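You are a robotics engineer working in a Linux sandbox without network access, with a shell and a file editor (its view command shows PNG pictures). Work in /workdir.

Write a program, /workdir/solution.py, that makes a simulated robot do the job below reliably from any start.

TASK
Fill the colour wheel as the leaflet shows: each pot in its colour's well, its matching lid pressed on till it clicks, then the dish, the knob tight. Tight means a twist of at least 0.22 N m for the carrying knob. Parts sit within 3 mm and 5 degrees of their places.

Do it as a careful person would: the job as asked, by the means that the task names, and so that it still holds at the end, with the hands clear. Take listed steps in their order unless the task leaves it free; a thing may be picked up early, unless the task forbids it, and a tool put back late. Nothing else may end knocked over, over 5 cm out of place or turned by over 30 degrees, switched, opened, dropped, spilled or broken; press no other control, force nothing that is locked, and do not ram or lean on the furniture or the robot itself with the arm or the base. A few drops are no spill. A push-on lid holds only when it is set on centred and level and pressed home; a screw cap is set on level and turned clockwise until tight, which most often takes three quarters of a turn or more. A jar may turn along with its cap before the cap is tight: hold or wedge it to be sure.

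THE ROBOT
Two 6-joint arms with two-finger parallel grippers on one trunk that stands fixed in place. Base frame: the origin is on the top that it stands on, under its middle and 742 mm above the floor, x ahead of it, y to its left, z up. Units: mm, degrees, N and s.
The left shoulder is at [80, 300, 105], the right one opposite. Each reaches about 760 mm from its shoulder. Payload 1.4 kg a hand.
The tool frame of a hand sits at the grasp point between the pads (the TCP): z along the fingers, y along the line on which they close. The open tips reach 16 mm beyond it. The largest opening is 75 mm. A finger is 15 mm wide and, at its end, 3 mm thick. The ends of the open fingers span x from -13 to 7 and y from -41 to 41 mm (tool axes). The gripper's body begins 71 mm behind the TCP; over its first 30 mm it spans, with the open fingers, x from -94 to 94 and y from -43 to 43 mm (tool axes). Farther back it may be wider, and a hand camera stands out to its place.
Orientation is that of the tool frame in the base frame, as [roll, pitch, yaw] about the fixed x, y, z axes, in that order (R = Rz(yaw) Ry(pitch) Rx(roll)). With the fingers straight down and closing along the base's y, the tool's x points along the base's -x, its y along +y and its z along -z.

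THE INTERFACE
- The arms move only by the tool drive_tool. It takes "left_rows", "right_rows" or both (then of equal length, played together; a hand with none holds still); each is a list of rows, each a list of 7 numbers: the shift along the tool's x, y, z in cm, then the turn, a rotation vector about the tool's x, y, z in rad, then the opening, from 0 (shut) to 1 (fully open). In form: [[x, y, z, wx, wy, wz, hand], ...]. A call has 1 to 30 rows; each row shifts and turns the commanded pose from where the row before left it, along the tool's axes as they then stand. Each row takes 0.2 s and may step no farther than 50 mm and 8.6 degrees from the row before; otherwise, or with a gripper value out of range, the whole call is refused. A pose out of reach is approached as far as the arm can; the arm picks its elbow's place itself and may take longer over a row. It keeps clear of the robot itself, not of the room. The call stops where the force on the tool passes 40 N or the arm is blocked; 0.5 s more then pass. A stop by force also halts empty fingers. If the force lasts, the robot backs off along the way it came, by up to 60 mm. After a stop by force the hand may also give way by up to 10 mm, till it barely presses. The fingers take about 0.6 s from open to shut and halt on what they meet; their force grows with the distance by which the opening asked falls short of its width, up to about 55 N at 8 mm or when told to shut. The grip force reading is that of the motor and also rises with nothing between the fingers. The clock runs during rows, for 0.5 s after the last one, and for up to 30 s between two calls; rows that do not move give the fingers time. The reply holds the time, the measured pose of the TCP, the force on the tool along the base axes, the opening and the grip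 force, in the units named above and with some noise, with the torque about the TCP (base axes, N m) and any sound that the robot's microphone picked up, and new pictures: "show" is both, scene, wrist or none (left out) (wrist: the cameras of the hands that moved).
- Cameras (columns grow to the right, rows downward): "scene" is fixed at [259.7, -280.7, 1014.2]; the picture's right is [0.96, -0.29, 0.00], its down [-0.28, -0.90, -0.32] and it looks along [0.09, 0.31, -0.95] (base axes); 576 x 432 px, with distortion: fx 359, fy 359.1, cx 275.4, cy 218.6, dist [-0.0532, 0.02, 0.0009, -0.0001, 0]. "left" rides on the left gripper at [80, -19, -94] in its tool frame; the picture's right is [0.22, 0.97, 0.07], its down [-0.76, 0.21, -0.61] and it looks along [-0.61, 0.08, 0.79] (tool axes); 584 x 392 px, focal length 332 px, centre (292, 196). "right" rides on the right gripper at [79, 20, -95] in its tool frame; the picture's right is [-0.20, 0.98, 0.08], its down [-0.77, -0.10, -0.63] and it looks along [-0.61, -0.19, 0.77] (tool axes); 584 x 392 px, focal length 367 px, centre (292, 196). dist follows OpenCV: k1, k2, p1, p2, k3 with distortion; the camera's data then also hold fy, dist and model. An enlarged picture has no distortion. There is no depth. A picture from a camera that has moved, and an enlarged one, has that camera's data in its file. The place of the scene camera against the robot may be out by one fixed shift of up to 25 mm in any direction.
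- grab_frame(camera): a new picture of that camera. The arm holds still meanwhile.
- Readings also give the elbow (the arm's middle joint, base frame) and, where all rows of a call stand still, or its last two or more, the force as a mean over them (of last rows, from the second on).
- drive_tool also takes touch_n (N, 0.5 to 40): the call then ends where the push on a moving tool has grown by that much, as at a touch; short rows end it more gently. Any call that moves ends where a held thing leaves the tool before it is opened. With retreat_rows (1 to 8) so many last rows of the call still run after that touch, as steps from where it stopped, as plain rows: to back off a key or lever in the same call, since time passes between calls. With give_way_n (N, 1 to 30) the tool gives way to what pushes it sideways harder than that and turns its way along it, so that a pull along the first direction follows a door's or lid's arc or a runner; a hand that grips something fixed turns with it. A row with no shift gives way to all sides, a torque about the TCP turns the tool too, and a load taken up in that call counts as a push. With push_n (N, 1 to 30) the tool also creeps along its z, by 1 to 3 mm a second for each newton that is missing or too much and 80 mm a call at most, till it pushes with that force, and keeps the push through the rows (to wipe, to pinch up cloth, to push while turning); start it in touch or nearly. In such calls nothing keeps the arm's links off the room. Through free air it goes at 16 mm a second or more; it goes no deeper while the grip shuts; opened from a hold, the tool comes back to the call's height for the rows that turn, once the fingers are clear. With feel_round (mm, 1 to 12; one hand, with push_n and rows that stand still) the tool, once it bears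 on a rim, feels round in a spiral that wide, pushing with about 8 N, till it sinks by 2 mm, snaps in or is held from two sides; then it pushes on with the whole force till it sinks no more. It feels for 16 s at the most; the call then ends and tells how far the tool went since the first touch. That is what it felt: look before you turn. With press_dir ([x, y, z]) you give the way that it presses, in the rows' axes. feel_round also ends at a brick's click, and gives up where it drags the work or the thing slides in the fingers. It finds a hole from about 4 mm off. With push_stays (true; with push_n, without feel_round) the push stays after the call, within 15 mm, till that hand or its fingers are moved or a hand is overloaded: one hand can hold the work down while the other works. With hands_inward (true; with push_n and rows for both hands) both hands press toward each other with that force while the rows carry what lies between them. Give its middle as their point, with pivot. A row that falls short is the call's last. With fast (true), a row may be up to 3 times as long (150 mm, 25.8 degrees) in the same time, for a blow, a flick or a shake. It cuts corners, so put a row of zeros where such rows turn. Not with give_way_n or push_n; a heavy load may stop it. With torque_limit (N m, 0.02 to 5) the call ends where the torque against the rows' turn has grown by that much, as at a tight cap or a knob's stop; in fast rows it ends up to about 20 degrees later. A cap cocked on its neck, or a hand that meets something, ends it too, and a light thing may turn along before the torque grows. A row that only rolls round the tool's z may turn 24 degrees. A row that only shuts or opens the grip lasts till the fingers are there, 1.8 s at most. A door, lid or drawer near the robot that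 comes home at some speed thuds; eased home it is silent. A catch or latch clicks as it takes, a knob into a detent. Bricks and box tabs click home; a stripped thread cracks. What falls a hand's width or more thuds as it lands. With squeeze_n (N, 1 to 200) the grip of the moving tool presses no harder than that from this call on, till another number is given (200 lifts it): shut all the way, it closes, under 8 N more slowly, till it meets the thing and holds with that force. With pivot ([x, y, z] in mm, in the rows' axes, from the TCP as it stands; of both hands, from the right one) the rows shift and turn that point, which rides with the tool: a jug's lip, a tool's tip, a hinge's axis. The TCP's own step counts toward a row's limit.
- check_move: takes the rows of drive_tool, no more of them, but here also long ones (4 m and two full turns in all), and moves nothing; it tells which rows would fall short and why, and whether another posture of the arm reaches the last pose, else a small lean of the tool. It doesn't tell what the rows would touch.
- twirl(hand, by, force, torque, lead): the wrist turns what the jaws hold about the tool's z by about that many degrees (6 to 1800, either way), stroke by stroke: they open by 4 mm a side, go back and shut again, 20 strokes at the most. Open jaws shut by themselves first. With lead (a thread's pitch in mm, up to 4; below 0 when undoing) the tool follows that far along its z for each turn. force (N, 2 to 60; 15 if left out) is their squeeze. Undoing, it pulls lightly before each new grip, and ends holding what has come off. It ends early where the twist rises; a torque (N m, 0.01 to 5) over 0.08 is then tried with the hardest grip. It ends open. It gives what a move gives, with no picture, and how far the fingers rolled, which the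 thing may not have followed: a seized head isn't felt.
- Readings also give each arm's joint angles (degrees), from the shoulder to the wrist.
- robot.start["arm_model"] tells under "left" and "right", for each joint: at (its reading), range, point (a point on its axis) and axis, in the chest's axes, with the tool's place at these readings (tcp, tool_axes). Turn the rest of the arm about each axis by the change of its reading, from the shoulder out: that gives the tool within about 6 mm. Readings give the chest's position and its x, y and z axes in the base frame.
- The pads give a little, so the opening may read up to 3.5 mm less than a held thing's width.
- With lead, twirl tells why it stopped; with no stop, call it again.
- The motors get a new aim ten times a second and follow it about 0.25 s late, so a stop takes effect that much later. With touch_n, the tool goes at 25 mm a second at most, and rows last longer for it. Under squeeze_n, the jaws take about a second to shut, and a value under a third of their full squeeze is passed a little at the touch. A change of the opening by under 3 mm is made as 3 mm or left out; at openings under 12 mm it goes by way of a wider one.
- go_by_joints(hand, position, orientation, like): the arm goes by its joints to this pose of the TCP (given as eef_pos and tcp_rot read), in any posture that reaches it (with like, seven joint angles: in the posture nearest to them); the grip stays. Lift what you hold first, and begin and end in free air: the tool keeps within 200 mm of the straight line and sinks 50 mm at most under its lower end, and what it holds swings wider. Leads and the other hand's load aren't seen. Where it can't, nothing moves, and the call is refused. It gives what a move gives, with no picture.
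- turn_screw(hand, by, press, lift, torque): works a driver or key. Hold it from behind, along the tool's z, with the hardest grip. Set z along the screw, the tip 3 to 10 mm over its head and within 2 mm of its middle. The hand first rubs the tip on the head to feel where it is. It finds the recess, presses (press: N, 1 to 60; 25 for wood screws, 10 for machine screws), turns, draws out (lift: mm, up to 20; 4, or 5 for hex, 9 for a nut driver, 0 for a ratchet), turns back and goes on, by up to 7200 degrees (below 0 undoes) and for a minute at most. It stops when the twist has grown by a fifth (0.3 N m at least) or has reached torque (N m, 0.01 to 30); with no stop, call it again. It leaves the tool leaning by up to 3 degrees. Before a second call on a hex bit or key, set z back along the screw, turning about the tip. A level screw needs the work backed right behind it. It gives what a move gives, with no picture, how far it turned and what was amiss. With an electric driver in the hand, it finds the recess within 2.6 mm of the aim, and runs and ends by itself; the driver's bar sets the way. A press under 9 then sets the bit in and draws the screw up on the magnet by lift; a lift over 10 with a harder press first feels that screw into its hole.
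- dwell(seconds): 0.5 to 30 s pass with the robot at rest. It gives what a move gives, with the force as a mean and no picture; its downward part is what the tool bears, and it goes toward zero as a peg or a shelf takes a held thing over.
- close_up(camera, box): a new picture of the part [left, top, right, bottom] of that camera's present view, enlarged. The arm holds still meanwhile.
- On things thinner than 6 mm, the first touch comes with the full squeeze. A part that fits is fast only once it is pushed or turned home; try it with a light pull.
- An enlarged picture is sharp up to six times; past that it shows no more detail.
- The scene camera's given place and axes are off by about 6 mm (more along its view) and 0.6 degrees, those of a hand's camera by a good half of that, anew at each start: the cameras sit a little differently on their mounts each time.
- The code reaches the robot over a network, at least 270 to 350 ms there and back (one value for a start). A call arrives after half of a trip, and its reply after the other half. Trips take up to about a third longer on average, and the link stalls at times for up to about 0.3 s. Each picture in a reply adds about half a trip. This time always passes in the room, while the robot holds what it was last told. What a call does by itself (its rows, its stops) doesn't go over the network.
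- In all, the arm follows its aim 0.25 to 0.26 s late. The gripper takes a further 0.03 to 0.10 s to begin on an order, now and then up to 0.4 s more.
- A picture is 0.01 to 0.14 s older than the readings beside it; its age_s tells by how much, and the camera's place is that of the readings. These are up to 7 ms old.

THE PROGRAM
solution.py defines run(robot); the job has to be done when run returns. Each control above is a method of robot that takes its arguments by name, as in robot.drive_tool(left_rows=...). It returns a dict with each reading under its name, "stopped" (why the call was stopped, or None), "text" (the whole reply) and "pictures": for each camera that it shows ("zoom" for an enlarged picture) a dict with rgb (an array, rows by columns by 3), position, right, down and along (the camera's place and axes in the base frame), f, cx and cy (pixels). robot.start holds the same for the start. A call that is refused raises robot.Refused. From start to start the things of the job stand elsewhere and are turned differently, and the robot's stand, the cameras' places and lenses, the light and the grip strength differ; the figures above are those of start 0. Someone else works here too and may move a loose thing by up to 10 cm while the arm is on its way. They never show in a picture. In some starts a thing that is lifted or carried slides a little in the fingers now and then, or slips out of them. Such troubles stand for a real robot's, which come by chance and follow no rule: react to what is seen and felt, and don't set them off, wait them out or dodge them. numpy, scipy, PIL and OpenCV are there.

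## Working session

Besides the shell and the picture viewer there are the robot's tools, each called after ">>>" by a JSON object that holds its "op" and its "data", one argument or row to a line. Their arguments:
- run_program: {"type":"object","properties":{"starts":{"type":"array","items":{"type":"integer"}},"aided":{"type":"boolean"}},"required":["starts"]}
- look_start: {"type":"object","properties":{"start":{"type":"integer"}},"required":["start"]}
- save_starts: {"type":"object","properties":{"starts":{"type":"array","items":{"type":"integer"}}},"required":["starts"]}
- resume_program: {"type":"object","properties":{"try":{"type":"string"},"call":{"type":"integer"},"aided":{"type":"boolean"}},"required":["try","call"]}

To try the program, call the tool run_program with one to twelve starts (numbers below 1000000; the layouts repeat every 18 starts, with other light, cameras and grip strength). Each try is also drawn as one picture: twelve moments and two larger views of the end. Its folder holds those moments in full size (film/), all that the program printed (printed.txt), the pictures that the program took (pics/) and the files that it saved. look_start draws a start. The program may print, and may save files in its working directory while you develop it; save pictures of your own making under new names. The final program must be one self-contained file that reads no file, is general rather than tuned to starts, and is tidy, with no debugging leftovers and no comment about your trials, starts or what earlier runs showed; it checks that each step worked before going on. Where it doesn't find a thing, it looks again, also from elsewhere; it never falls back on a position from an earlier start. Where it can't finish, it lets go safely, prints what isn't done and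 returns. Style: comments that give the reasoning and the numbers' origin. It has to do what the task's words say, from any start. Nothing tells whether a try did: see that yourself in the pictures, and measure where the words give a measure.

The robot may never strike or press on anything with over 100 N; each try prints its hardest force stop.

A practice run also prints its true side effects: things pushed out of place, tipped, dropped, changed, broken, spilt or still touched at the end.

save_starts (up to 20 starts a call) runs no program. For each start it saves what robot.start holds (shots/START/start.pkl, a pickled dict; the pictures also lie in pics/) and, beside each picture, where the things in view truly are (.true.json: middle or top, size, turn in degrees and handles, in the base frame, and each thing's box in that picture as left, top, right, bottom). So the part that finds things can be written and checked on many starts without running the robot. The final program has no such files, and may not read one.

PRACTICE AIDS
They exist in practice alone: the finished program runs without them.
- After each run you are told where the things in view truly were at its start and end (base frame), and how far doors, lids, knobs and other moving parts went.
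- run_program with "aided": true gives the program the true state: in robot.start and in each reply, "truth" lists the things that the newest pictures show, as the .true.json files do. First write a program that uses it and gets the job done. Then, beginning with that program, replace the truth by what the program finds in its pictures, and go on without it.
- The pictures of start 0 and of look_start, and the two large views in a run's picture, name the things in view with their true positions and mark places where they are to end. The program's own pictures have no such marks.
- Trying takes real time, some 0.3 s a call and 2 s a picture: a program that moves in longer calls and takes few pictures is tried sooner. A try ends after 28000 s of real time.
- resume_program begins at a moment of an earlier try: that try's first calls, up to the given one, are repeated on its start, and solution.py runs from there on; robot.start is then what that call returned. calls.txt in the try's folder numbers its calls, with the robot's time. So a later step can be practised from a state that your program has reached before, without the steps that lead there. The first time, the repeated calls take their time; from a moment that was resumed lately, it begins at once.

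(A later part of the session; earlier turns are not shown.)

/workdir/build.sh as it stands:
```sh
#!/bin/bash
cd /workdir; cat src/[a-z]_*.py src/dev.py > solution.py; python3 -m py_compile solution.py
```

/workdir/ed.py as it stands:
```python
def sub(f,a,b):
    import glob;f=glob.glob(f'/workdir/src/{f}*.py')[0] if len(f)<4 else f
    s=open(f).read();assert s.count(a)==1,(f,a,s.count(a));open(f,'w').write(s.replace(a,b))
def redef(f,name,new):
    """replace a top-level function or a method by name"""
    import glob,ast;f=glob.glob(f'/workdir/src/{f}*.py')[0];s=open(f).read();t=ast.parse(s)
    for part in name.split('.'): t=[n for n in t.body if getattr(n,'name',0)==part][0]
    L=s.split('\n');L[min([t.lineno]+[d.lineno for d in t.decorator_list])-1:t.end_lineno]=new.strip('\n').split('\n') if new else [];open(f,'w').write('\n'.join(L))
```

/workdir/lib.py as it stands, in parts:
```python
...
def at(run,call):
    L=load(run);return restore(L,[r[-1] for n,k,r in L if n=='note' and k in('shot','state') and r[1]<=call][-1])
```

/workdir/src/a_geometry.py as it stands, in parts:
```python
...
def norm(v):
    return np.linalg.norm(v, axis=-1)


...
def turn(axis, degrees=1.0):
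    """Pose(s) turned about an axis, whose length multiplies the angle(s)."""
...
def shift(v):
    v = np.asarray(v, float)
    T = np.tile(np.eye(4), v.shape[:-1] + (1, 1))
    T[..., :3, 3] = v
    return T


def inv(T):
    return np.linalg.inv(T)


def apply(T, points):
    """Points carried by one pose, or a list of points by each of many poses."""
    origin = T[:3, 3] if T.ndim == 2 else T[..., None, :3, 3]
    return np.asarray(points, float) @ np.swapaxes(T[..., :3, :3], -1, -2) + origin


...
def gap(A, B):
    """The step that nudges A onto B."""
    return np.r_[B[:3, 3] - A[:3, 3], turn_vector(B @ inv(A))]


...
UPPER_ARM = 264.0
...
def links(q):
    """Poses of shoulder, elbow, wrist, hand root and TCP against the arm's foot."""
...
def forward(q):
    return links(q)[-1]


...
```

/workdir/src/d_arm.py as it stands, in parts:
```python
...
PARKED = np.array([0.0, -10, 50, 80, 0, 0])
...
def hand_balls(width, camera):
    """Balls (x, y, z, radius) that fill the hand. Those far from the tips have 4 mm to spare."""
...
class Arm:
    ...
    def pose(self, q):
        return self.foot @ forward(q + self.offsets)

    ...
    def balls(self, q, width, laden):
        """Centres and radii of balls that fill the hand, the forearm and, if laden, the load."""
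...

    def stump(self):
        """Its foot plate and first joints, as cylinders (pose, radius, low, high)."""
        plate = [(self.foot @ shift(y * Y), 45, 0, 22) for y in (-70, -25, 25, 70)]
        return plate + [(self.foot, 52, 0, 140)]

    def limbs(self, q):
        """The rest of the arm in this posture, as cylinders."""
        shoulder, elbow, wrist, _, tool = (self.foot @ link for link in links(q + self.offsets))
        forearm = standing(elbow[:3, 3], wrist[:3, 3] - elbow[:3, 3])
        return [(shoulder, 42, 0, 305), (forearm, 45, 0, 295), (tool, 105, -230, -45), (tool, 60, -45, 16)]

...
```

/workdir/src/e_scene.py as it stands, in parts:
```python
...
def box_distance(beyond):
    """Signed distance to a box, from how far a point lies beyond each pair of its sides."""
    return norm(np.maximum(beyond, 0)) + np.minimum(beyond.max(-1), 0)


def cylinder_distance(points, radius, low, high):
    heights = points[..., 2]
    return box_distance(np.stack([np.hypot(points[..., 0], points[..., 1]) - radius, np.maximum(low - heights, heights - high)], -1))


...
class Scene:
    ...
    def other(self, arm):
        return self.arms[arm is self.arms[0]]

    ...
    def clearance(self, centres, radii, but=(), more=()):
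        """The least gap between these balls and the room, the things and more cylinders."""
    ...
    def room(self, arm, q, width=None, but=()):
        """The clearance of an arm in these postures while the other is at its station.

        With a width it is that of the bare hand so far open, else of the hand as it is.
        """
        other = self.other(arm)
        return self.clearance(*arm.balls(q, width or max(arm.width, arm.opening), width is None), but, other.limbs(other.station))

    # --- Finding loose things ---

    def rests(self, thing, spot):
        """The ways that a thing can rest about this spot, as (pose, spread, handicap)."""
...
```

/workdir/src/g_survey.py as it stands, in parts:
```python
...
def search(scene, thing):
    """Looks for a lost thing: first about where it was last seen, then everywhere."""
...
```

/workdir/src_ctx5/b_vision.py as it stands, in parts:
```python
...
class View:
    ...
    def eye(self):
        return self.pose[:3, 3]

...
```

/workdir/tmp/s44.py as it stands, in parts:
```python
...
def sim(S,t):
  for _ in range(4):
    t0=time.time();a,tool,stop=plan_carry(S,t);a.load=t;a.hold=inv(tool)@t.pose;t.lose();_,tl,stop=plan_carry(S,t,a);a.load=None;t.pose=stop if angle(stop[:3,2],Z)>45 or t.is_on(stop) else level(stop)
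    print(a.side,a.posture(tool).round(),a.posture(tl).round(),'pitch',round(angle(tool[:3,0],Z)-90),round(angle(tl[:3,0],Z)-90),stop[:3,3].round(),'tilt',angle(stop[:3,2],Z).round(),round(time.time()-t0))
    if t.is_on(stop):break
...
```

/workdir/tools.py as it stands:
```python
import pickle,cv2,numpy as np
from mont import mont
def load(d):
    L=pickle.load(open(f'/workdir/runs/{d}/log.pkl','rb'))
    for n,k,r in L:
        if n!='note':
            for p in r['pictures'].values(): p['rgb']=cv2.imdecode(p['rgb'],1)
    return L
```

```bash
cd /workdir && cat src/b_vision.py; cat lib.py; ls exp | tail -5; cat tmp/s44.py; cat tmp/s45.py
```

```text
# ---------------------------------------------------------------------------
# Seeing. A thing is measured by sliding the outline of its model onto the edges in a
# hand camera's picture. The scene camera isn't used: the arms often fill its view.
# ---------------------------------------------------------------------------

# A point of an outline. Its tint weighs red, green and blue into a value that rises
# toward "inward"; with a width, the value dips along a line that wide instead, and
# with EITHER_WAY for a width, it may rise or fall.
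EITHER_WAY = -1.0
EDGE = np.dtype([("at", float, 3), ("along", float, 3), ("inward", float, 3), ("tint", float, 3), ("width", float)])
AROUND = spoke(np.arange(0, 360, 7.5))
WHITE = np.ones(3) / 3


def edges(at, along, inward, tint, width=0.0):
    made = np.zeros(len(at), EDGE)
    for field, value in zip(EDGE.names, (at, along, inward, tint, width)):
        made[field] = value
    return made


def ring(radius, height, inward, tint, shown=True, width=0.0):
    whole = edges(radius * AROUND + height * Z, np.cross(Z, AROUND), inward, tint, width)
    return whole[np.broadcast_to(shown, len(whole))]


def carried(pose, outline):
    """An outline, given in this pose's axes, in the outer ones."""
    along, inward = (outline[way] @ pose[:3, :3].T for way in ("along", "inward"))
    return edges(apply(pose, outline["at"]), along, inward, outline["tint"], outline["width"])


def flanks(eye, radius, low, high, tint):
    """The two straight sides of a cylinder's silhouette."""
    heights = np.arange(low + 2, high - 1, 2.5)[:, None] * Z
    half = np.degrees(np.arccos(min(1, radius / max(norm(eye[:2]), 1))))
    sides = [edges(radius * out + heights, Z, -out, tint) for out in spoke(heading(eye) + np.array([-half, half]))]
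    return np.concatenate(sides)[:None if half > 45 else 0]


def cylinder_end(eye, radius, height, facing, tint, width=0.0):
    """The arc of a cylinder's silhouette at its end that faces up (1) or down (-1)."""
    near = AROUND @ eye > radius
    if (eye[2] - height) * facing > 0:
        return ring(radius, height, -AROUND, tint, ~near, width)
    return ring(radius, height, -facing * Z, tint, near, width)


def chroma(rgb):
    """Colour less its grey part. Its direction outlasts shade and glare."""
    return rgb - rgb.mean(-1, keepdims=True)


def hue_tint(degrees):
    return unit(np.cos(np.radians(np.asarray(degrees)[..., None] - [0, 120, 240])))


def sample(image, pixels):
    grid = pixels.astype(np.float32)
    return cv2.remap(image, grid[..., 0], grid[..., 1], cv2.INTER_LINEAR, borderMode=cv2.BORDER_REPLICATE)


class View:
    """A picture, its camera's pose, and a mask of where nothing known blocks the sight."""

    def __init__(self, picture, pose, balance):
        self.rgb = (picture["rgb"] * balance).astype(np.float32)
        self.focal = picture["f"]
        self.centre = np.array([picture["cx"], picture["cy"]]) - 0.5  # counted from a pixel's middle
        self.pose = pose
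        self.clear = np.zeros(self.rgb.shape[:2], np.float32)
        self.clear[3:-3, 3:-3] = 1

    @property
    def eye(self):
        return self.pose[:3, 3]

    def pixels(self, points):
        ahead = apply(inv(self.pose), points)
        return ahead[..., :2] / np.maximum(ahead[..., 2:], 5) * self.focal + self.centre

    def ground(self, pixel, height):
        """Where a pixel's ray comes down to this height."""
        ray = self.pose[:3, :3] @ np.r_[(pixel - self.centre) / self.focal, 1]
        return self.eye + ray * (height - self.eye[2]) / min(ray[2], -0.01)

    def sees(self, points):
        return sample(self.clear, self.pixels(points).reshape(1, -1, 2))[0] > 0.5

    def colours(self, points):
        """The colours at those of these points that are in sight."""
        return sample(self.rgb, self.pixels(points)[None])[0][self.sees(points)]

    def behind(self, bodies, border=3):
        """This view with convex bodies, given by their corners, masked out."""
        view = copy.copy(self)
        view.clear = self.clear.copy()
        for corners in bodies:
            if apply(inv(self.pose), corners)[:, 2].max() > 5:
                hull = cv2.convexHull(self.pixels(corners).round().astype(np.int32))
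                cv2.fillConvexPoly(view.clear, hull, 0)
                cv2.polylines(view.clear, [hull], True, 0, 2 * border)
        return view

    def hues(self):
        """Each pixel's chroma direction, faded out where it is nearly grey or blocked."""
        rgb = cv2.GaussianBlur(self.rgb, (0, 0), 0.8)
        colour = chroma(rgb)
        # Table, mat and walls stay under 0.25 in this measure of saturation.
        weight = np.clip((norm(colour) / (rgb.max(-1) + 15) - 0.17) / 0.12, 0, 1) * self.clear
        return unit(colour) * weight[..., None]

    def find(self, outline, pose, reach):
        """Looks for each visible point's edge within reach (mm) across it.

        Gives the points, the pixels of their edges, the normals there, and which were found.
        """
        outline = outline[self.sees(apply(pose, outline["at"]))]
        if not len(outline):
            return np.zeros((0, 3)), np.zeros((0, 2)), np.zeros((0, 2)), np.zeros(0, bool)
        at, width = outline["at"], outline["width"]
        here = self.pixels(apply(pose, at))
        along, inward = (10 * (self.pixels(apply(pose, at + 0.1 * outline[way])) - here) for way in ("along", "inward"))
        normal = unit(along[:, ::-1] * [1, -1])
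        stretch = (normal * inward).sum(1)
        normal[stretch < 0] *= -1
        span = np.clip(reach * self.focal / norm(apply(pose, at) - self.eye), 2, 30)
        # Steps of half a pixel; wide lines get longer ones, so that one filter suits all.
        step = np.maximum(0.5, width * abs(stretch) / 4)
        count = int(2 * span.max()) + 8
        offsets = step[:, None] * np.arange(-count, count + 1)
        rgb = sample(self.rgb, here[:, None] + normal[:, None] * offsets[..., None])
        # Edges are picked by how they look, then placed by the light itself (the picture's gamma undone),
        # since blur shifts their look toward the dark side.
        values = (np.array([rgb, rgb**2.2]) * outline["tint"][:, None]).sum(-1)
        rises = np.where(width[:, None] > 0, 4 * gaussian_filter1d(values, 2, order=2), gaussian_filter1d(values, 1.6, order=1))
        look, light = np.where(width[:, None] == EITHER_WAY, abs(rises), rises)
        peaks = (look == maximum_filter1d(look, 3)) & (abs(offsets) <= span[:, None])
        liking = peaks * look / (1 + (offsets / span[:, None]) ** 2)
        rows, best = np.arange(len(at)), liking[:, 4:-4].argmax(1) + 4
        best += np.argmax([light[rows, best + k] for k in range(-2, 3)], 0) - 2
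        before, peak, after = (light[rows, best + k] for k in (-1, 0, 1))
        between = np.clip(0.5 * (before - after) / np.minimum(before - 2 * peak + after, -1e-6), -1, 1)
        # Grain alone gives responses of up to about 1.
        return at, here + normal * (offsets[rows, best] + between * step)[:, None], normal, liking.max(1) > 1.3


def fit(outline, views, pose, spread, reach):
    """Slides an outline (a function of the camera's place) onto the pictures' edges.

    spread is how far the pose may be out, as (x, y, z, three turns); reach how far off its
    edges are sought at first. Gives the pose, the edge points met and those in sight.
    """
    start = pose
    stiffness = np.diag(np.asarray(spread, float) ** -2.0)
    for span in np.geomspace(reach, 0.8, 3 + int(np.log2(reach))):
        sightings = [(view, *view.find(outline(apply(inv(pose), view.eye)), pose, span)) for view in views]
        for _ in range(4):
            system, pull, met, seen = stiffness.copy(), stiffness @ gap(pose, start), 0, 0
            for view, at, pixels, normal, found in sightings:
                points = apply(pose, at)
                now = view.pixels(points)
                miss = ((pixels - now) * normal).sum(1)
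                depth = np.maximum(apply(inv(view.pose), points)[:, 2], 5)
                slope = np.c_[normal * view.focal, -((now - view.centre) * normal).sum(1)]
                slope = slope / depth[:, None] @ view.pose[:3, :3].T
                jacobian = np.c_[slope, np.radians(np.cross(points - pose[:3, 3], slope))]
                usual = np.maximum(0.6, 0.3 * span * view.focal / depth)
                weight = found / (1 + (miss / usual) ** 2) / usual
                system += jacobian.T * weight @ jacobian
                pull += jacobian.T @ (weight * miss)
                met += (found & (abs(miss) < 1.5 * usual)).sum()
                seen += len(at)
            pose = nudge(pose, np.linalg.solve(system, pull))
    return pose, met, seen


import sys,glob,pickle,os,time;sys.path[:0]=['/workdir']
from tools import *
for _f in sorted(glob.glob('/workdir/src/[a-z]_*.py')): exec(compile(open(_f).read(),_f,'exec'))
np.set_printoptions(precision=2,suppress=True,linewidth=190)
def note(*a): print(*[round(float(x),2) if isinstance(x,(float,np.floating)) else x for x in a])
def keep(*a): pass
def runof(s): return [d.split('/')[-1] for d in sorted(glob.glob(f'/workdir/runs/0[01][901]_start{s}'))][0]
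def campose(p):
    U,_,V=np.linalg.svd(np.c_[p['right'],p['down'],p['along']]);T=shift(p['position']);T[:3,:3]=U@V;return T
def draw(view,items,k=2,crop=None):
    im=cv2.resize(np.clip(view.rgb*(.75+.25*view.clear[...,None]),0,255).astype('u1'),None,fx=k,fy=k,interpolation=cv2.INTER_CUBIC)
    for it in items:
        if isinstance(it,tuple):
            t,T=it;at,px,n,ok=view.find(t.outline(apply(inv(T),view.eye)),T,.8);P=apply(T,at);ok=ok&(norm(view.pixels(P)-px)<1)
        else: P=it;ok=[2]*len(P)
        for u,o in zip(view.pixels(P),ok): cv2.circle(im,tuple(int(x) for x in np.round(((u+.5)*k-.5)*4)),5,[(255,0,0),(0,255,0),(0,255,255)][int(o)],-1,cv2.LINE_AA,2)
    if crop is not None:
        u=(view.pixels(crop[0])*k).astype(int);r=crop[1];im=np.pad(im,((r,r),(r,r),(0,0)));u=np.clip(u,0,[im.shape[1]-2*r,im.shape[0]-2*r]);im=im[u[1]:u[1]+2*r,u[0]:u[0]+2*r]
    return np.ascontiguousarray(im)
def label(im,s): cv2.putText(im,s,(3,14),0,.5,(255,255,0),1,cv2.LINE_AA);return im
def tell(r): pass
def shot(*a): pass
def snapshot(*a): pass
class _R: pass
def restore(L,st):
    rb=_R();rb.start=L[0][2];S=Scene([Arm(rb,h) for h in('left','right')]);S.__dict__.update(st['scene']);S.by={t.name:t for t in [S.wheel]+S.parts}
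    for t,d in zip([S.wheel]+S.parts,st['things']): t.__dict__.update({k:v for k,v in copy.deepcopy(d).items() if k!='seat'})
    for a,d in zip(S.arms,st['arms']): a.__dict__.update(d);a.load=S.by.get(d['load'])
    return S
def shots(run,names=None,calls=None):
    """yields (name,call,scene,view,items,picture) of logged shot()s"""
    L=load(run);pics={r['call']:list(r['pictures'].items())[0] for n,k,r in L[1:] if n!='note' and r['pictures']}
    for n,k,r in L:
        if n=='note' and k=='shot':
            name,call,pose,clear,items,st=r
            if (names and name not in names) or (calls and call not in calls): continue
            S=restore(L,st);side,p=pics[max(c for c in pics if c<=call)];a=S.arms[side=='right'];v=View(p,pose,a.balance);v.arm=a;v.clear=np.unpackbits(clear)[:v.clear.size].reshape(v.clear.shape).astype('f4')
            yield name,call,S,v,[(S.by[t],T) for t,T in items],p
def survey_views(run,which='survey'):
    L=load(run);name,call,st=[r for n,k,r in L if n=='note' and k=='state' and r[0]==which][0];S=restore(L,st);V=[]
    for n,k,r in L[1:]:
        if n!='note' and r['pictures'] and r['call']<=call:
            side,p=list(r['pictures'].items())[0];a=S.arms[side=='right'];a.read(r);V.append(a.view(p))
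    for a in S.arms: a.q=PARKED
    return S,V
def planimg(S,V,h=0,step=1.5):
    P=plan_grid(np.arange(-330,330,step),np.arange(-520,520,step),h);tot=0;c=1e-9
    for v in V:
        px=v.pixels(P);w=(sample(v.clear,px)*np.cos(np.radians(angle(v.eye-P,Z)))**14)[...,None];tot=tot+w*sample(v.rgb,px);c=c+w
    im=np.clip(tot/c,0,255).astype('u1');f=lambda p:(int((p[1]+520)/step),int((p[0]+330)/step))
    cv2.polylines(im,[np.array([f(p) for p in apply(S.mat,np.c_[S.mat_half*[[1,1],[1,-1],[-1,-1],[-1,1]],[0]*4])])],True,(0,255,255));cv2.line(im,*[f(p) for p in apply(S.mat,[[-300,S.wall,0],[300,S.wall,0]])],(255,0,0))
    im=np.ascontiguousarray(im[::-1,::-1])
    for t in S.standing_about():
        u=f(t.middle());u=(im.shape[1]-u[0],im.shape[0]-u[1]);cv2.putText(im,t.name[:3]+t.name[-3:][0]+' %.2f %d'%(getattr(t,'merit',0),angle(t.pose[:3,2],Z)),u,0,.35,(255,255,0),1,cv2.LINE_AA)
    return im
def at(run,call):
    L=load(run);return restore(L,[r[-1] for n,k,r in L if n=='note' and k in('shot','state') and r[1]<=call][-1])
p3.py
p4.py
p5.py
p6.py
p7.py
from lib import *
S=at('036_start113',84);t=S.by['orange pot']
def sim(S,t):
  for _ in range(4):
    t0=time.time();a,tool,stop=plan_carry(S,t);a.load=t;a.hold=inv(tool)@t.pose;t.lose();_,tl,stop=plan_carry(S,t,a);a.load=None;t.pose=stop if angle(stop[:3,2],Z)>45 or t.is_on(stop) else level(stop)
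    print(a.side,a.posture(tool).round(),a.posture(tl).round(),'pitch',round(angle(tool[:3,0],Z)-90),round(angle(tl[:3,0],Z)-90),stop[:3,3].round(),'tilt',angle(stop[:3,2],Z).round(),round(time.time()-t0))
    if t.is_on(stop):break
if __name__=='__main__':
  sim(S,t);print(S.knob.pose,S.knob.merit);sim(S,S.knob)
from lib import *
o=[]
for run in sys.argv[1:]:
    S,V=survey_views(run);print(run,[(t.name,round(t.merit,2)) for t in S.parts if t.pose is None or t.merit<.55]);o.append(planimg(S,V,10))
    for t in S.parts:
        if t.pose is None:
            for s in S.spots(t,V): m,p=S.reading(t,V,s);print(t.name,s,round(m,2),p[:3,3])
mont(o,'tmp/a.png',2)
```

```bash
cd /workdir && cat > tmp/s47.py <<'E'
from lib import *
import re,collections
G=pickle.load(open('runs/038_start10/guard.pkl','rb'))
c=collections.Counter()
for side,qh,qg,w,text,d in G:
    t=re.sub(r'[-\d.]+','N',text)[:200]
    c[side,t]+=1
for k,v in c.most_common(12): print(v,k)
for g in G[:6]: print(g[0],g[1],g[2],g[3],g[4][:400]); print(list(g[5].keys()) if g is G[0] else '')
E
./py tmp/s47.py; ls -t exp | head -1 | xargs -I{} cat exp/{}
```

```text
469 ('left', 'every row is in reach')
211 ('right', 'every row is in reach')
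84 ('left', "left hand would fall short: row N (row N: the arm would meet the robot's body; short by N mm and N degrees; no clear posture reaches the last pose from here; it does with the tool turned by [N, N, N] ")
68 ('left', "left hand would fall short: row N, N (row N: the arm would meet the robot's body; short by N mm and N degrees; no clear posture reaches the last pose from here; it does with the tool turned by [N, N, ")
44 ('left', "left hand would fall short: row N, N, N (row N: the arm would meet the robot's body; short by N mm and N degrees; no clear posture reaches the last pose from here; it does with the tool turned by [N, ")
37 ('left', "left hand would fall short: row N, N (row N: the arm would meet the robot's body; short by N mm and N degrees; no clear posture reaches the last pose from here)")
34 ('left', "left hand would fall short: row N, N, N, N (row N: the arm would meet the robot's body; short by N mm and N degrees; no clear posture reaches the last pose from here)")
33 ('left', "left hand would fall short: row N, N, N (row N: the arm would meet the robot's body; short by N mm and N degrees; no clear posture reaches the last pose from here)")
30 ('left', "left hand would fall short: row N, N, N, N (row N: the arm would meet the robot's body; short by N mm and N degrees; no clear posture reaches the last pose from here; it does with the tool turned by [")
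28 ('right', 'right hand would fall short: row N (row N: the arm would meet the other arm; short by N mm and N degrees; no clear posture reaches the last pose from here; it does with the tool turned by [N, N, N] de')
26 ('right', "right hand would fall short: row N (row N: the arm would meet the robot's body; short by N mm and N degrees; no clear posture reaches the last pose from here; it does with the tool turned by [N, N, N]")
22 ('left', "left hand would fall short: row N, N, N, N, N (row N: the arm would meet the robot's body; short by N mm and N degrees; no clear posture reaches the last pose from here; it does with the tool turned b")
left [  0.34  -0.63 111.75  60.28   0.16  -0.24] [ 52.01 -14.49 140.99  62.42  -6.43 -70.71] 56 every row is in reach
['stopped', 'every row is in reach', 'truth']
left [  0.34  -0.63 111.75  60.28   0.16  -0.24] [-31.65 -24.95 151.14  54.92   5.63 -56.93] 75 every row is in reach

left [  0.34  -0.63 111.75  60.28   0.16  -0.24] [-16.85 -19.84 141.62  60.54 -17.37  63.95] 75 every row is in reach

left [  0.34  -0.63 111.75  60.28   0.16  -0.24] [-76.94  -8.74 132.47  69.44  37.01  67.33] 56 every row is in reach

left [  0.34  -0.63 111.75  60.28   0.16  -0.24] [-35.04   7.   130.44  65.51  -9.06  22.56] 56 every row is in reach

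left [  0.34  -0.63 111.75  60.28   0.16  -0.24] [  4.13 -19.6  125.25  68.39   2.68   9.89] 75 every row is in reach

def job(S):
    a=S.arms[0];a.load=None;a.fingers(WIDEST)
    a.line(raised(a.tool,40))
    a.line(shift([60,0,0])@swung(a.tool,a.tool[:3,3],-30),show='wrist')
    for b in ([150,150,300,290],[280,150,430,290],[150,250,300,390],[280,250,430,390]): a.robot.close_up(camera='left',box=b)
```

```bash
cd /workdir && tail -40 solution.py | cut -c1-260 | grep -v RESUME | tail -22; cat exp.sh; cat > tmp/s47.py <<'E'
from lib import *
import re,collections
G=pickle.load(open('runs/038_start10/guard.pkl','rb'))
n=0
for g in G:
    if 'would' in g[4] and n<4: print(g[0],g[1],g[2],g[4]);n+=1
print(collections.Counter(tuple(re.findall(r'\(row \d+: ([^;]*)',g[4])) for g in G))
print([g[1] for g in G if g[0]=='right'][0])
E
./py tmp/s47.py
```

```text
    finally: note('cpu',time.process_time());snapshot('end',_S[-1],0);LOG.save()
def zoom(arm,thing,pose):
    c=View(LOG.start['pictures'][arm.side],arm.tool@arm.camera,1).pixels(thing.middle(pose)).round().astype(int).tolist()
    if not isinstance(thing,Dish): arm.robot.close_up(camera=arm.side,box=[c[0]-110,max(c[1]-110,0),c[0]+110,c[1]+85]);keep('zoom',(LOG.n,arm.side,thing.name,pose))
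def uvz(a,h=0):
    ahead=unit(sight_line(a)*[1,1,0]);B=np.array([ahead,np.cross(Z,ahead),Z]);m=-misfit(a,h);return np.r_[B@m[:3],(B@m[3:])[:2]]
def _job(robot):
    S=Scene([Arm(robot,h) for h in('left','right')]);rng=np.random.default_rng(1);out=[]
    for a in S.arms: a.play(paced(np.linspace(a.q,PARKED)))
    for a,N in zip(S.arms,(900,400)):
        home=np.array([0,0,110,60,0,0.]) if a.side=='left' else np.array([60,20,80,40,0,0.])
        a.play(paced(np.linspace(a.q,home)));n=0
        while n<N:
            p=S.arms[0].mount[:3,3]+rng.uniform(80,190)*spoke(rng.uniform(-100,70))+rng.uniform(10,110)*Z
            T=shift(p)@turn(Z,rng.uniform(0,360))@turn(X,rng.uniform(-28,28))@turn(Y,-rng.uniform(-35,55))@DOWN
            T=inv(a.mount)@T;q=backward(T)
            if leeway(q)<0: continue
            n+=1;w=rng.choice([56,75]);P=forward(np.linspace(a.q,q,13))
            rows=[np.r_[s[:3,3]/10,np.radians(turn_vector(s)),w/75].tolist() for s in inv(P[:-1])@P[1:]]
            r=robot.r.check_move(**{a.side+'_rows':rows});out.append((a.side,a.q,q,w,r['text'],{k:v for k,v in r.items() if k not in('text','pictures')}))
        a.play(paced(np.linspace(a.q,PARKED)))
    pickle.dump(out,open('guard.pkl','wb'))
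#!/bin/bash
# ./exp.sh FILE RUN CALL : FILE defines job(scene)
cd /workdir; ./build.sh
python3 - $2 $3 >> solution.py <<'P'
import sys,pickle,zlib,base64;sys.path.insert(0,'/workdir')
from tools import load
L=load(sys.argv[1]);c=int(sys.argv[2])
st=[r[-1] for n,k,r in L if n=='note' and k in('shot','state') and r[1]<=c][-1]
first={'arm_model':L[0][2]['arm_model'],'pictures':{k:{**p,'rgb':p['rgb']*0} for k,p in L[0][2]['pictures'].items()}}
print('import zlib,base64\nRESUME=zlib.decompress(base64.b64decode(%r))\n_job=lambda robot:job(resumed(robot))'%base64.b64encode(zlib.compress(pickle.dumps((st,first)))))
P
cat $1 >> solution.py; python3 -m py_compile solution.py
left [  0.34  -0.63 111.75  60.28   0.16  -0.24] [-33.33 -63.41 162.03  74.21  45.69  51.86] left hand would fall short: row 7, 8, 9, 10, 11, 12 (row 7: the arm would meet the robot's body; short by 15.0 mm and 3.0 degrees; no clear posture reaches the last pose from here)
left [  0.34  -0.63 111.75  60.28   0.16  -0.24] [-82.84   0.61 127.77  79.69  18.51  22.33] left hand would fall short: row 12 (row 12: the arm would meet the robot's body; short by 11.0 mm and 6.0 degrees; no clear posture reaches the last pose from here)
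left [  0.34  -0.63 111.75  60.28   0.16  -0.24] [ 18.89 -14.02 145.75  67.04  -1.44 -82.15] left hand would fall short: row 12 (row 12: the arm would meet the robot's body; short by 5.0 mm and 2.0 degrees; no clear posture reaches the last pose from here; it does with the tool turned by [-7.0, 13.0, 0.0] degrees about the base axes)
left [  0.34  -0.63 111.75  60.28   0.16  -0.24] [-15.07 -55.83 151.66  75.2   -2.86 -83.88] left hand would fall short: row 9, 10, 11, 12 (row 9: the arm would meet the robot's body; short by 12.0 mm and 8.0 degrees; no clear posture reaches the last pose from here)
Counter({(): 680, ("the arm would meet the robot's body",): 526, ('the arm would meet the other arm',): 94})
[59.86 19.98 80.58 39.64  0.06 -0.04]
```

```bash
cd /workdir && cat > tmp/s47.py <<'E'
from lib import *
import re,collections
G=pickle.load(open('runs/038_start10/guard.pkl','rb'))
L=load('038_start10');rb=type('R',(),{})();rb.start=L[0][2];S=Scene([Arm(rb,h) for h in('left','right')])
S.stand=np.eye(4)
for a in S.arms:a.foot=a.mount
D=[]
for side,qh,qg,w,text,d in G:
    Q=np.linspace(qh,qg,13);m=re.search(r'\(row (\d+): ([^;]*); short by ([\d.]+) mm',text)
    k=int(m[1]) if m else 13
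    for j in range(max(1,k-2),k): D.append((side=='right',w,Q[j],0,0))
    if m:
        step=norm((forward(Q[k])-forward(Q[k-1]))[:3,3])
        D.append((side=='right',w,Q[k],1+('other' in m[2]),float(m[3])/step))
R=np.array([d[0] for d in D]);W=np.array([d[1] for d in D]);Q=np.array([d[2] for d in D]);Lb=np.array([d[3] for d in D]);F=np.array([d[4] for d in D])
if __name__=='__main__':
  print(S.arms[0].mount[:3,3],np.percentile(F[Lb>0],[0,10,50,90,100]))
  for r in (0,1):
    a=S.arms[r];g=np.zeros((len(Q),3))
    for w in (56,75):
        i=(R==r)&(W==w);c,rad=a.balls(Q[i],w,False)
        for n,cyl in enumerate([S.arms[0].stump(),S.other(a).limbs(PARKED),[(S.stand,60,0,1000)]]):
            g[i,n]=np.min([(cylinder_distance(apply(inv(p),c.reshape(-1,3)).reshape(c.shape),*x)-rad).min(-1) for p,*x in cyl],0)
    for l in (0,1,2):
        i=(R==r)&(Lb==l)
        if i.any(): print(r,l,i.sum(),np.percentile(g[i].min(1),[0,2,10,30,50,70,90,98,100]))
E
./py tmp/s47.py; ls runs/037_start112/film | head
```

```text
[ 60. 300.   0.] [0.13 0.27 0.66 0.99 1.42]
0 0 1800 [-66.88 -13.17   1.12  15.21  25.56  37.51  61.06  83.14 100.02]
0 1 431 [-79.18 -41.17 -15.76  -4.55   2.39   9.24  19.06  31.26  41.65]
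1 0 800 [-92.95 -70.9  -43.11  -5.77  10.13  23.34  39.64  65.07  92.19]
1 1 95 [-97.04 -81.7  -64.89 -33.5   -6.09   6.74  15.31  26.59  30.22]
1 2 94 [-62.71 -49.49 -36.72 -21.63 -13.83  -7.59   2.74   9.18  16.4 ]
00_0s.png
01_34s.png
02_76s.png
03_100s.png
04_135s.png
05_181s.png
06_303s.png
07_379s.png
08_471s.png
09_585s.png
```

View /workdir/shots/4/pics/000_scene.png

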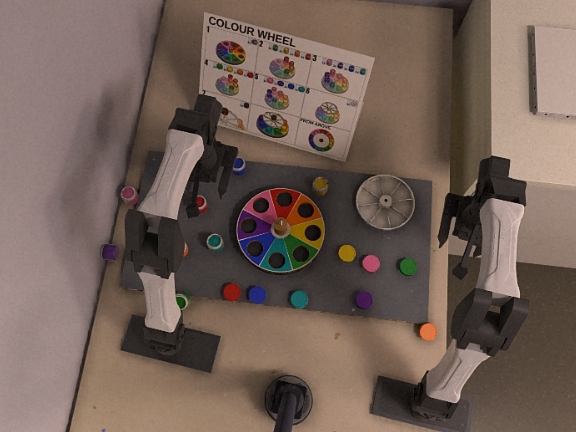

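```bash
cd /workdir && cat > tmp/s48.py <<'E'
from s47 import *
from scipy.optimize import minimize
a=S.arms[0];i=R==0;q=Q[i];lb=Lb[i]>0;w=W[i]
sh,el,wr,ro,tl=links(q)
HB={x:hand_balls(x,a.camera) for x in (56,75)}
C=np.array([apply(t,HB[x][:,:3]) for t,x in zip(tl,w)]);rad=HB[56][:,3]
n=len(rad);groups={'tips':range(0,18),'fing':range(18,52),'rail':range(52,64),'motor':range(64,67),'cam':range(67,70)}
Csh=np.array([apply(inv(s),c) for s,c in zip(sh,C)])
shapes={'plate':box_distance(abs(C-[0,0,10])-[36,100,10]),'base':cylinder_distance(C,45,0,70),'sh':norm(Csh)-45,'upper':cylinder_distance(Csh,0,0,264)-35}
Fm=np.array([(d-rad)[:,list(g)].min(1) for d in shapes.values() for g in groups.values()]).T;names=[(s,g) for s in shapes for g in groups]
def loss(t,s=3): m=(Fm-t).min(1);return np.logaddexp(0,np.where(lb,m,-m)/s).clip(0,4).mean()
t=np.full(len(names),-40.)
for it in range(8):
    for k in np.random.permutation(len(t)):
        c=np.arange(-60,80,1.);ls=[loss(np.where(np.arange(len(t))==k,x,t),6 if it<4 else 3) for x in c];t[k]=c[np.argmin(ls)]
m=(Fm-t).min(1);am=(Fm-t).argmin(1)
print(loss(t),[(nm,x,((am==k)&lb).sum()) for k,(nm,x) in enumerate(zip(names,t)) if ((am==k)&lb).any()])
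print(np.percentile(m[lb],[50,80,90,95,99,100]),np.percentile(m[~lb],[0,1,5,10,20,50]))
E
./py tmp/s48.py
```

```text
0.24863140614376117 [(('plate', 'tips'), np.float64(16.0), np.int64(67)), (('plate', 'fing'), np.float64(22.0), np.int64(20)), (('plate', 'rail'), np.float64(31.0), np.int64(3)), (('plate', 'cam'), np.float64(18.0), np.int64(4)), (('base', 'rail'), np.float64(26.0), np.int64(14)), (('sh', 'tips'), np.float64(6.0), np.int64(5)), (('sh', 'rail'), np.float64(-2.0), np.int64(11)), (('sh', 'cam'), np.float64(-11.0), np.int64(71)), (('upper', 'fing'), np.float64(14.0), np.int64(142)), (('upper', 'cam'), np.float64(-7.0), np.int64(94))]
[-3.82  3.49  7.13 13.35 37.23 47.27] [-23.9   -5.65  -0.04   3.44   8.26  19.82]
```

```bash
cd /workdir && cat > tmp/s48.py <<'E'
from s47 import *
B=[]
for side,qh,qg,w,text,d in G:
    P=np.linspace(qh,qg,13);m=re.search(r'\(row (\d+): ([^;]*); short by ([\d.]+) mm and ([\d.]+)',text)
    if m:
        k=int(m[1]);g=gap(forward(P[k]),forward(P[k-1]));s=np.array([norm(g[:3]),norm(g[3:])]);f=np.array([float(m[3]),float(m[4])])@s/(s@s)
        B.append((side=='right','other' in m[2],w,P[k]-min(f,1)*(P[k]-P[k-1])))
def balls(sel):
    C=[];Qs=[]
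    for r,o,w,q in sel:
        a=S.arms[int(r)];c,rad=a.balls(q,w,False);C.append(c-S.arms[0].mount[:3,3]);Qs.append(PARKED if r else q)
    return np.array(C),rad,np.array(Qs)
import matplotlib;matplotlib.use('agg');import matplotlib.pyplot as plt
sel=[b for b in B if not b[0]];C,rad,q=balls(sel);C=C[:,:-4];rad=rad[:-4]
sh=links(q)[0];Csh=np.array([apply(inv(s),c) for s,c in zip(sh,C)])
grp=np.r_[[0]*18,[1]*24,[2]*10,[3]*12,[4]*3,[5]*3]
def model(p):
    hx,hy,top,rb,rs,ls,ru,wu=p[:8];r=rad+p[8:][grp]
    return np.array([box_distance(abs(C)-[hx,hy,top]),cylinder_distance(C,rb,0,70),cylinder_distance(Csh[...,[0,2,1]],rs,-ls,ls),box_distance(abs(Csh-[0,0,132])-[0,wu,132])-ru])-r
p0=np.r_[45,105,30,45,45,45,35,5,[5]*6]
res=least_squares(lambda p:np.r_[model(p).min((0,2)),(p-p0)/10],p0,loss='soft_l1',f_scale=2,diff_step=.02)
print(res.x);M=model(res.x);m=M.min((0,2));print(np.percentile(m,[0,2,10,30,50,70,90,95,98,100]))
s=M.min(2).argmin(0);g=grp[M.min(0).argmin(1)]
for k in range(4):
  for j in range(6):
    i=(s==k)&(g==j)
    if i.any():print(k,j,i.sum(),np.percentile(m[i],[0,10,50,90,100]))
for i in np.argsort(-m)[:15]: print(m[i].round(),s[i],g[i],q[i].round(),forward(q[i])[:3,3].round())
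E
./py tmp/s48.py
```

```text
Traceback (most recent call last):
  File "/workdir/tmp/s48.py", line 13, in <module>
    import matplotlib;matplotlib.use('agg');import matplotlib.pyplot as plt
    ^^^^^^^^^^^^^^^^^
ModuleNotFoundError: No module named 'matplotlib'
```

```bash
cd /workdir && sed -i '/matplotlib/d' tmp/s48.py && ./py tmp/s48.py
```

```text
[ 60.71 162.32  74.56  45.    74.48  29.04  62.52  10.84 -23.01 -22.36 -29.29 -18.24 -26.24 -34.8 ]
[-21.59 -13.16  -7.36  -2.61  -0.03   2.46   6.5    7.81  11.69  39.  ]
0 0 73 [-21.59 -13.11   0.23  11.83  39.  ]
0 1 19 [-13.75 -10.83  -0.29   5.61  16.61]
0 3 7 [-11.82 -11.1    1.03   4.29   6.72]
0 5 3 [3.39 3.85 5.67 6.22 6.35]
2 0 3 [-1.84 -1.28  0.96  2.73  3.18]
2 1 28 [-6.79 -3.96  0.44  5.67  8.42]
2 2 19 [-4.15 -3.81 -0.15  2.09  3.29]
2 3 105 [-11.    -4.69   0.23   5.34  11.4 ]
2 4 2 [-1.96 -1.68 -0.57  0.53  0.81]
2 5 53 [-8.82 -7.3  -1.25  4.49  7.84]
3 1 1 [0.98 0.98 0.98 0.98 0.98]
3 3 9 [-10.94 -10.21  -8.12  -1.86   2.09]
3 5 109 [-11.27  -5.21   0.01   6.54  10.73]
39.0 0 0 [-89.   4. 124.  61.  16.  -7.] [  53. -193.   44.]
27.0 0 0 [-100.   -5.  125.   80.    6.  -63.] [  33. -146.   84.]
17.0 0 0 [-99.  -5. 123.  75.  18.  58.] [  -9. -167.   74.]
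17.0 0 1 [-96.  -4. 133.  54.  -0. -42.] [  10. -190.   23.]
16.0 0 0 [-84.  11. 124.  66.   9.   9.] [  36. -161.   26.]
16.0 0 0 [-96.   7. 122.  80.  15. -63.] [  64. -160.   71.]
16.0 0 0 [-97.  -2. 126.  77.  13. -56.] [  54. -148.   77.]
13.0 0 0 [-97.  -3. 128.  68.  16. -61.] [  61. -183.   66.]
12.0 0 0 [-89.  17. 117.  70.  12. -33.] [  60. -185.   35.]
11.0 2 3 [ 47. -17. 137.  70.   5.  39.] [84. 71. 54.]
11.0 3 5 [-31. -55. 140.  74.  36.  48.] [122.  10. 117.]
11.0 0 0 [-82. -11. 129.  73.  -0. -32.] [  42. -129.   74.]
10.0 0 0 [-62.   3. 124.  79.  -4. -23.] [  61. -107.   68.]
10.0 3 5 [-25. -43. 147.  52.   5.  22.] [136. -64.  59.]
10.0 0 0 [-77. -13. 130.  73.   8. -26.] [  68. -111.   79.]
```

```bash
cd /workdir && cat > tmp/s49.py <<'E'
from s47 import *
B=[]
for side,qh,qg,w,text,d in G:
    P=np.linspace(qh,qg,13);m=re.search(r'\(row (\d+): ([^;]*); short by ([\d.]+) mm and ([\d.]+)',text)
    if m:
        k=int(m[1]);g=gap(forward(P[k]),forward(P[k-1]));s=np.array([norm(g[:3]),norm(g[3:])]);f=np.array([float(m[3]),float(m[4])])@s/(s@s)
        B.append((side=='right','other' in m[2],w,P[k]-min(f,1)*(P[k]-P[k-1])))
sel=[b for b in B if not b[1]]
Rr=np.array([b[0] for b in sel]);Ww=np.array([b[2] for b in sel]);qq=np.array([b[3] for b in sel])
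T=np.array([inv(S.arms[0].mount)@S.arms[int(r)].pose(q) for r,q in zip(Rr,qq)]);sh=links(np.where(Rr[:,None],PARKED,qq))[0]
HB=np.array([hand_balls(w,S.arms[int(r)].camera) for r,w in zip(Rr,Ww)])
grp=np.r_[[0]*18,[1]*24,[2]*10,[3]*12,[4]*3,[5]*3]
names='hx hy top rb tb rs ls ys ru wu xu yu mast m0 m1 m2 m3 m4 m5 cx cy cz railw'.split()
p0=np.r_[36,100,22,40,70,36,40,0,25,5,0,0,60,[8]*6,0,0,0,0]
def model(p):
    hx,hy,top,rb,tb,rs,ls,ys,ru,wu,xu,yu,mast=p[:13];r=HB[...,3]+p[13:19][grp];H=HB[...,:3].copy();H[:,-3]+=p[19:22];H[:,52:64,1]*=1+p[22]/31
    C=np.einsum('nij,nkj->nki',T[:,:3,:3],H)+T[:,None,:3,3];I=inv(sh);Csh=np.einsum('nij,nkj->nki',I[:,:3,:3],C)+I[:,None,:3,3]
    return np.array([box_distance(abs(C)-[hx,hy,top]),cylinder_distance(C,rb,0,tb),cylinder_distance(Csh[...,[0,2,1]],0,ys-ls,ys+ls)-rs,box_distance(abs(Csh-[xu,yu,132])-[0,wu,132])-ru,cylinder_distance(C+[60,300,0],mast,0,1000)])-r
best=None
for seed in range(6):
  np.random.seed(seed)
  res=least_squares(lambda p:np.r_[model(p-100).min((0,2)),(p-100-p0)/6],p0+100+np.random.randn(len(p0))*8*(seed>0),loss='soft_l1',f_scale=2,diff_step=.005)
  print(res.cost)
  if not best or res.cost<best.cost:best=res
p=best.x-100;print(dict(zip(names,p.round().tolist())));M=model(p);m=M.min((0,2));print(np.percentile(m,[0,2,10,30,50,70,90,95,98,100]))
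s=M.min(2).argmin(0);g=grp[M.min(0).argmin(1)]
for k in range(5):
  for j in range(6):
    i=(s==k)&(g==j)
    if i.any():print(k,j,i.sum(),np.percentile(m[i],[0,10,50,90,100]))
for i in np.argsort(-abs(m))[:10]: print(m[i].round(),Rr[i],s[i],g[i],qq[i].round(),T[i][:3,3].round())
E
./py tmp/s49.py
```

```text
2114.1479151946405
2149.8633389541637
2038.8413067316874
2118.406019638802
2015.6413200813217
2015.2410850783967
{'hx': 48.0, 'hy': 117.0, 'top': 70.0, 'rb': 40.0, 'tb': 70.0, 'rs': 46.0, 'ls': 10.0, 'ys': -4.0, 'ru': 43.0, 'wu': -4.0, 'xu': 18.0, 'yu': -2.0, 'mast': 40.0, 'm0': -8.0, 'm1': -8.0, 'm2': -14.0, 'm3': -11.0, 'm4': -24.0, 'm5': -8.0, 'cx': -16.0, 'cy': 7.0, 'cz': -12.0, 'railw': 14.0}
[-24.87  -8.74  -4.99  -1.66   0.01   1.67   4.53   6.29   9.9   21.45]
0 0 109 [-8.57 -5.51 -0.4   5.78 16.52]
0 1 46 [-9.   -5.86  0.42  6.42 12.58]
0 2 5 [-5.61 -3.58  0.23  4.71  7.35]
0 3 11 [-11.68  -6.45  -1.65   3.24   4.85]
0 5 9 [-4.32 -2.86  1.97  3.66  5.01]
2 2 1 [-0.64 -0.64 -0.64 -0.64 -0.64]
2 3 9 [-6.21 -2.77 -0.19  3.51  4.64]
2 5 4 [-2.97 -2.56  0.36  5.    6.15]
3 0 3 [0.87 1.17 2.37 3.86 4.23]
3 1 18 [-5.63 -2.45 -0.48  4.67  6.26]
3 2 8 [-4.77 -3.23 -0.46  1.74  1.9 ]
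3 3 117 [-6.2  -2.94  0.01  3.59  7.86]
3 5 166 [-10.48  -5.06   0.13   3.13   6.3 ]
4 3 7 [-4.29 -2.04  8.03 17.09 21.45]
4 4 8 [-24.87 -14.55  -0.67  11.4   13.05]
4 5 5 [-19.69 -15.43  -3.53   0.33   0.55]
-25.0 True 4 4 [ 95.   8. 128. -10. -10.  15.] [   3. -162.   58.]
21.0 False 4 3 [-84.  11. 124.  66.   9.   9.] [  36. -161.   26.]
-20.0 True 4 5 [ 94.  13. 113.  14. -20.   1.] [  27. -173.   59.]
17.0 False 0 0 [-100.   -5.  125.   80.    6.  -63.] [  33. -146.   84.]
14.0 False 4 3 [-98.  -5. 130.  68.   3. -87.] [  27. -184.   47.]
13.0 False 4 4 [-99.  -5. 123.  75.  18.  58.] [  -9. -167.   74.]
13.0 False 0 1 [-86. -51. 153.  46.   6.  60.] [  -6. -177.   59.]
-12.0 False 0 3 [-75. -48. 162.  35.  20.  63.] [  65. -170.   18.]
11.0 False 4 3 [-99.  -9. 132.  60.  12. -38.] [  33. -178.   53.]
11.0 False 0 1 [-83. -41. 145.  56.  -6. -48.] [  35. -152.   64.]
```

```bash
cd /workdir && grep -n "take green pot" -A14 runs/037_start112/notes.txt | cut -c1-420 | head -40; cat > tmp/s50.py <<'E'
from lib import *
L=load('037_start112')
on=0
for n,k,r in L[1:]:
    if n=='drive_tool' and 'left_rows' in k:
        if 'out of reach' in r['text'] or 0<on<9:
            on+=1
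            if on<9:
              T=np.eye(4)
              for row in k['left_rows']: T=T@shift(np.array(row[:3])*10)@turn(np.degrees(row[3:6]))
              print(r['call'],len(k['left_rows']),'asked',P[:3,:3]@T[:3,3],'got',np.array(r['left_eef_pos'])-P[:3,3],r['left_eef_pos'],r['left_ft_force'],r['stopped'])
              if on==1: print(r['text'],[x for x in r])
        P=shift(r['left_eef_pos']);P[:3,:3]=Rotation.from_euler('xyz',r['left_tcp_rot'],degrees=True).as_matrix()
E
./py tmp/s50.py
```

```text
88:[142 434s]  take green pot left [ 32. -16. 146. 64. -11. 20.] pitch -16.09 lean -12.0 tilt 26.12
89-[143 437s]     > left hand out of reach, approached as far as the arm can: row 1 (row 1: the arm would meet the robot's body; short by 6.0 mm and 2.0 degrees)
90-[144 439s]     > left hand out of reach, approached as far as the arm can: row 4 (row 4: the arm would meet the robot's body; short by 4.0 mm and 1.0 degrees)
91-[144 439s]    down [ 2. 5.7 38.3 -1.3 -4.4 0.1]
92-[147 447s]     > stops so far: 1, the hardest at 45 N | stopped in row 4 (left hand): the force on the tool passed its limit at 45 N (the readings are from after the stop); the commanded pose is now the measured one
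93-[148 448s]     > stops so far: 2, the hardest at 52 N | stopped in row 4 (left hand): the force on the tool passed its limit at 52 N (the readings are from after the stop); the commanded pose is now the measured one
94-[149 450s]     > stops so far: 2, the hardest at 52 N
95-[149 450s]    shut 0.0 39.32
96-[149 450s] TROUBLE the fingers missed the green pot
97-[150 452s]     > stops so far: 2, the hardest at 52 N
98-[151 454s]     > stops so far: 2, the hardest at 52 N
99-[152 455s]     > stops so far: 2, the hardest at 52 N
100-[152 455s]   plan green pot  cost 14.73 direct 14.73 stops 11
101-[153 460s]     > left hand out of reach, approached as far as the arm can: row 7 (row 7: the arm would meet the robot's body; short by 4.0 mm and 1.0 degrees) | stops so far: 2, the hardest at 52 N
102-[153 460s]   off by [ 0.9 -7.1 -3.1 2.8 -2.9 -2.7]
140 21 asked [-168.71  -59.07 -118.84] got [-163.9  -50.8 -108.6] [157.3, 315.4, 81.0] [0.5, 0.3, 0.2] None
time_s: 431.6
left_eef_pos: [157.3, 315.4, 81.0]
left_tcp_rot: [-168.0, -11.2, -128.7]
left_ft_force: [0.5, 0.3, 0.2]
left_torque: [0.03, 0.05, 0.0]
left_width: 75.0
left_grip_force: 0.0
left_joint angles: [-39.2, -24.0, 0.0, 137.1, 75.3, 75.9, 12.2]
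left_elbow: [-7.9, 245.1, 345.9]
left hand out of reach, approached as far as the arm can: row 17 (row 17: the arm would meet the robot's body; short by 4.0 mm and 4.0 degrees)
right_eef_pos: [330.9, -301.4, 436.0]
right_tcp_rot: [-179.9, 60.2, 179.9]
right_ft_force: [0.3, -0.3, -2.1]
right_torque: [-0.04, -0.04, 0.01]
right_width: 75.0
right_grip_force: 0.1
right_joint angles: [-0.4, -9.5, 0.0, 48.5, 80.8, 89.9, -0.1]
right_elbow: [36.0, -300.0, 364.9]
left joints allow a turn about the tool's z of: [10.0, 0.0]
chest position: [-0.1, 0.1, 105.0]
chest axes: [[1.0, 0.0, 0.0], [0.0, 1.0, 0.0], [0.0, 0.0, 1.0]] ['stopped', 'text', 'time_s', 'left_eef_pos', 'left_tcp_rot', 'left_ft_force', 'left_torque', 'left_width', 'left_grip_force', 'left_joint angles', 'left_elbow', 'left hand out of reach, approached as far as the arm can', 'right_eef_pos', 'right_tcp_rot', 'right_ft_force', 'right_torque', 'right_width', 'right_grip_force', 'right_joint angles', 'right_elbow', "left joints allow a turn about the tool's z of", 'chest position', 'chest axes', 'pictures', 'call']
141 4 asked [ -4.98  -5.81 -10.69] got [ 0.  -0.1  0.1] [157.3, 315.3, 81.1] [0.0, -0.2, -0.5] None
142 1 asked [0. 0. 0.] got [0. 0. 0.] [157.3, 315.3, 81.1] [-0.6, -0.2, 0.2] None
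143 5 asked [ -6.4   -9.19 -23.06] got [-0.4 -0.1 -0.4] [156.9, 315.2, 80.7] [0.9, -0.6, 0.6] None
144 11 asked [ -2.24 -10.22 -50.1 ] got [ -2.7  -6.9 -11.5] [154.2, 308.3, 69.2] [-0.6, 0.3, 0.8] None
145 18 asked [ -0.38  -4.55 -32.95] got [ -0.9  -4.5 -32.5] [153.3, 303.8, 36.7] [-1.1, -0.2, 0.8] None
146 4 asked [-0.39 -1.12 -4.93] got [ 0.  -0.3  0. ] [153.3, 303.5, 36.7] [3.3, 3.3, 13.0] None
147 4 asked [-0.37 -0.84 -4.91] got [1.3 0.2 5.6] [154.6, 303.7, 42.3] [0.4, 6.9, 11.2] stopped in row 4 (left hand): the force on the tool passed its limit at 45 N (the readings are from after the stop); the commanded pose is now the measured one
```

```bash
cd /workdir && cat ed.py && cat > tmp/e.py <<'E'
from ed import *
redef('d_','Arm.stump','''    def stump(self):
        """Its foot plate and first joints, as cylinders (pose, radius, low, high), as large as check_move takes them to be."""
        plate = [(self.foot @ shift(y * Y), 45, 0, 62) for y in (-72, -24, 24, 72)]
        return plate + [(self.foot, 52, 0, 140)]
''')
sub('e_','''        other = self.other(arm)
        return self.clearance(*arm.balls(q, width or max(arm.width, arm.opening), width is None), but, other.limbs(other.station))
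''','''        other = self.other(arm)
        centres, radii = arm.balls(q, width or max(arm.width, arm.opening), width is None)
        hand = apply(inv(arm.foot @ links(q)[0]), centres[..., :-4, :])
        upper_arm = (cylinder_distance(hand, 44, -40, UPPER_ARM) - radii[:-4]).min(-1)
        return np.minimum(upper_arm, self.clearance(centres, radii, but, other.limbs(other.station)))
''')
E
./py tmp/e.py; cat > tmp/s51.py <<'E'
from s49 import *
S.wheel.pose=shift([900,0,0]);S.mat=shift([900,0,-200]);S.wall=2000
for r in (0,1):
  for o in (0,1):
    m=np.array([S.room(S.arms[r],b[3][None],b[2])[0] for b in B if b[0]==r and b[1]==o])
    if len(m):print(r,o,np.percentile(m,[0,2,10,30,50,70,90,95,98,100]))
E
sed -i 's/for seed in range(6)/for seed in range(1)/' tmp/s49.py; ./py tmp/s51.py | tail -3
cat > tmp/s52.py <<'E'
from s44 import *
S=at('037_start112',138)
for n in('green pot','teal pot','blue pot','purple pot','pink pot'):
    t=S.by[n];print(n,t.pose[:3,3],t.pose[:3,2])
    try: sim(S,t)
    except Trouble as e: print(e)
E
./py tmp/s52.py
```

```text
def sub(f,a,b):
    import glob;f=glob.glob(f'/workdir/src/{f}*.py')[0] if len(f)<4 else f
    s=open(f).read();assert s.count(a)==1,(f,a,s.count(a));open(f,'w').write(s.replace(a,b))
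def redef(f,name,new):
    """replace a top-level function or a method by name"""
    import glob,ast;f=glob.glob(f'/workdir/src/{f}*.py')[0];s=open(f).read();t=ast.parse(s)
    for part in name.split('.'): t=[n for n in t.body if getattr(n,'name',0)==part][0]
    L=s.split('\n');L[min([t.lineno]+[d.lineno for d in t.decorator_list])-1:t.end_lineno]=new.strip('\n').split('\n') if new else [];open(f,'w').write('\n'.join(L))
0 0 [-66.88 -36.92 -16.16 -10.76  -5.09  -1.14   4.8    7.2    8.76  13.54]
1 0 [-85.3  -69.34 -56.54 -28.36  -4.25  -0.55   4.46   7.13   7.8    9.22]
1 1 [-56.43 -37.06 -26.75 -13.74  -5.39   0.75   7.26  12.78  17.99  18.92]Traceback (most recent call last):
  File "/workdir/tmp/s52.py", line 4, in <module>
    t=S.by[n];print(n,t.pose[:3,3],t.pose[:3,2])
                      ~~~~~~^^^^^^
TypeError: 'NoneType' object is not subscriptable
```

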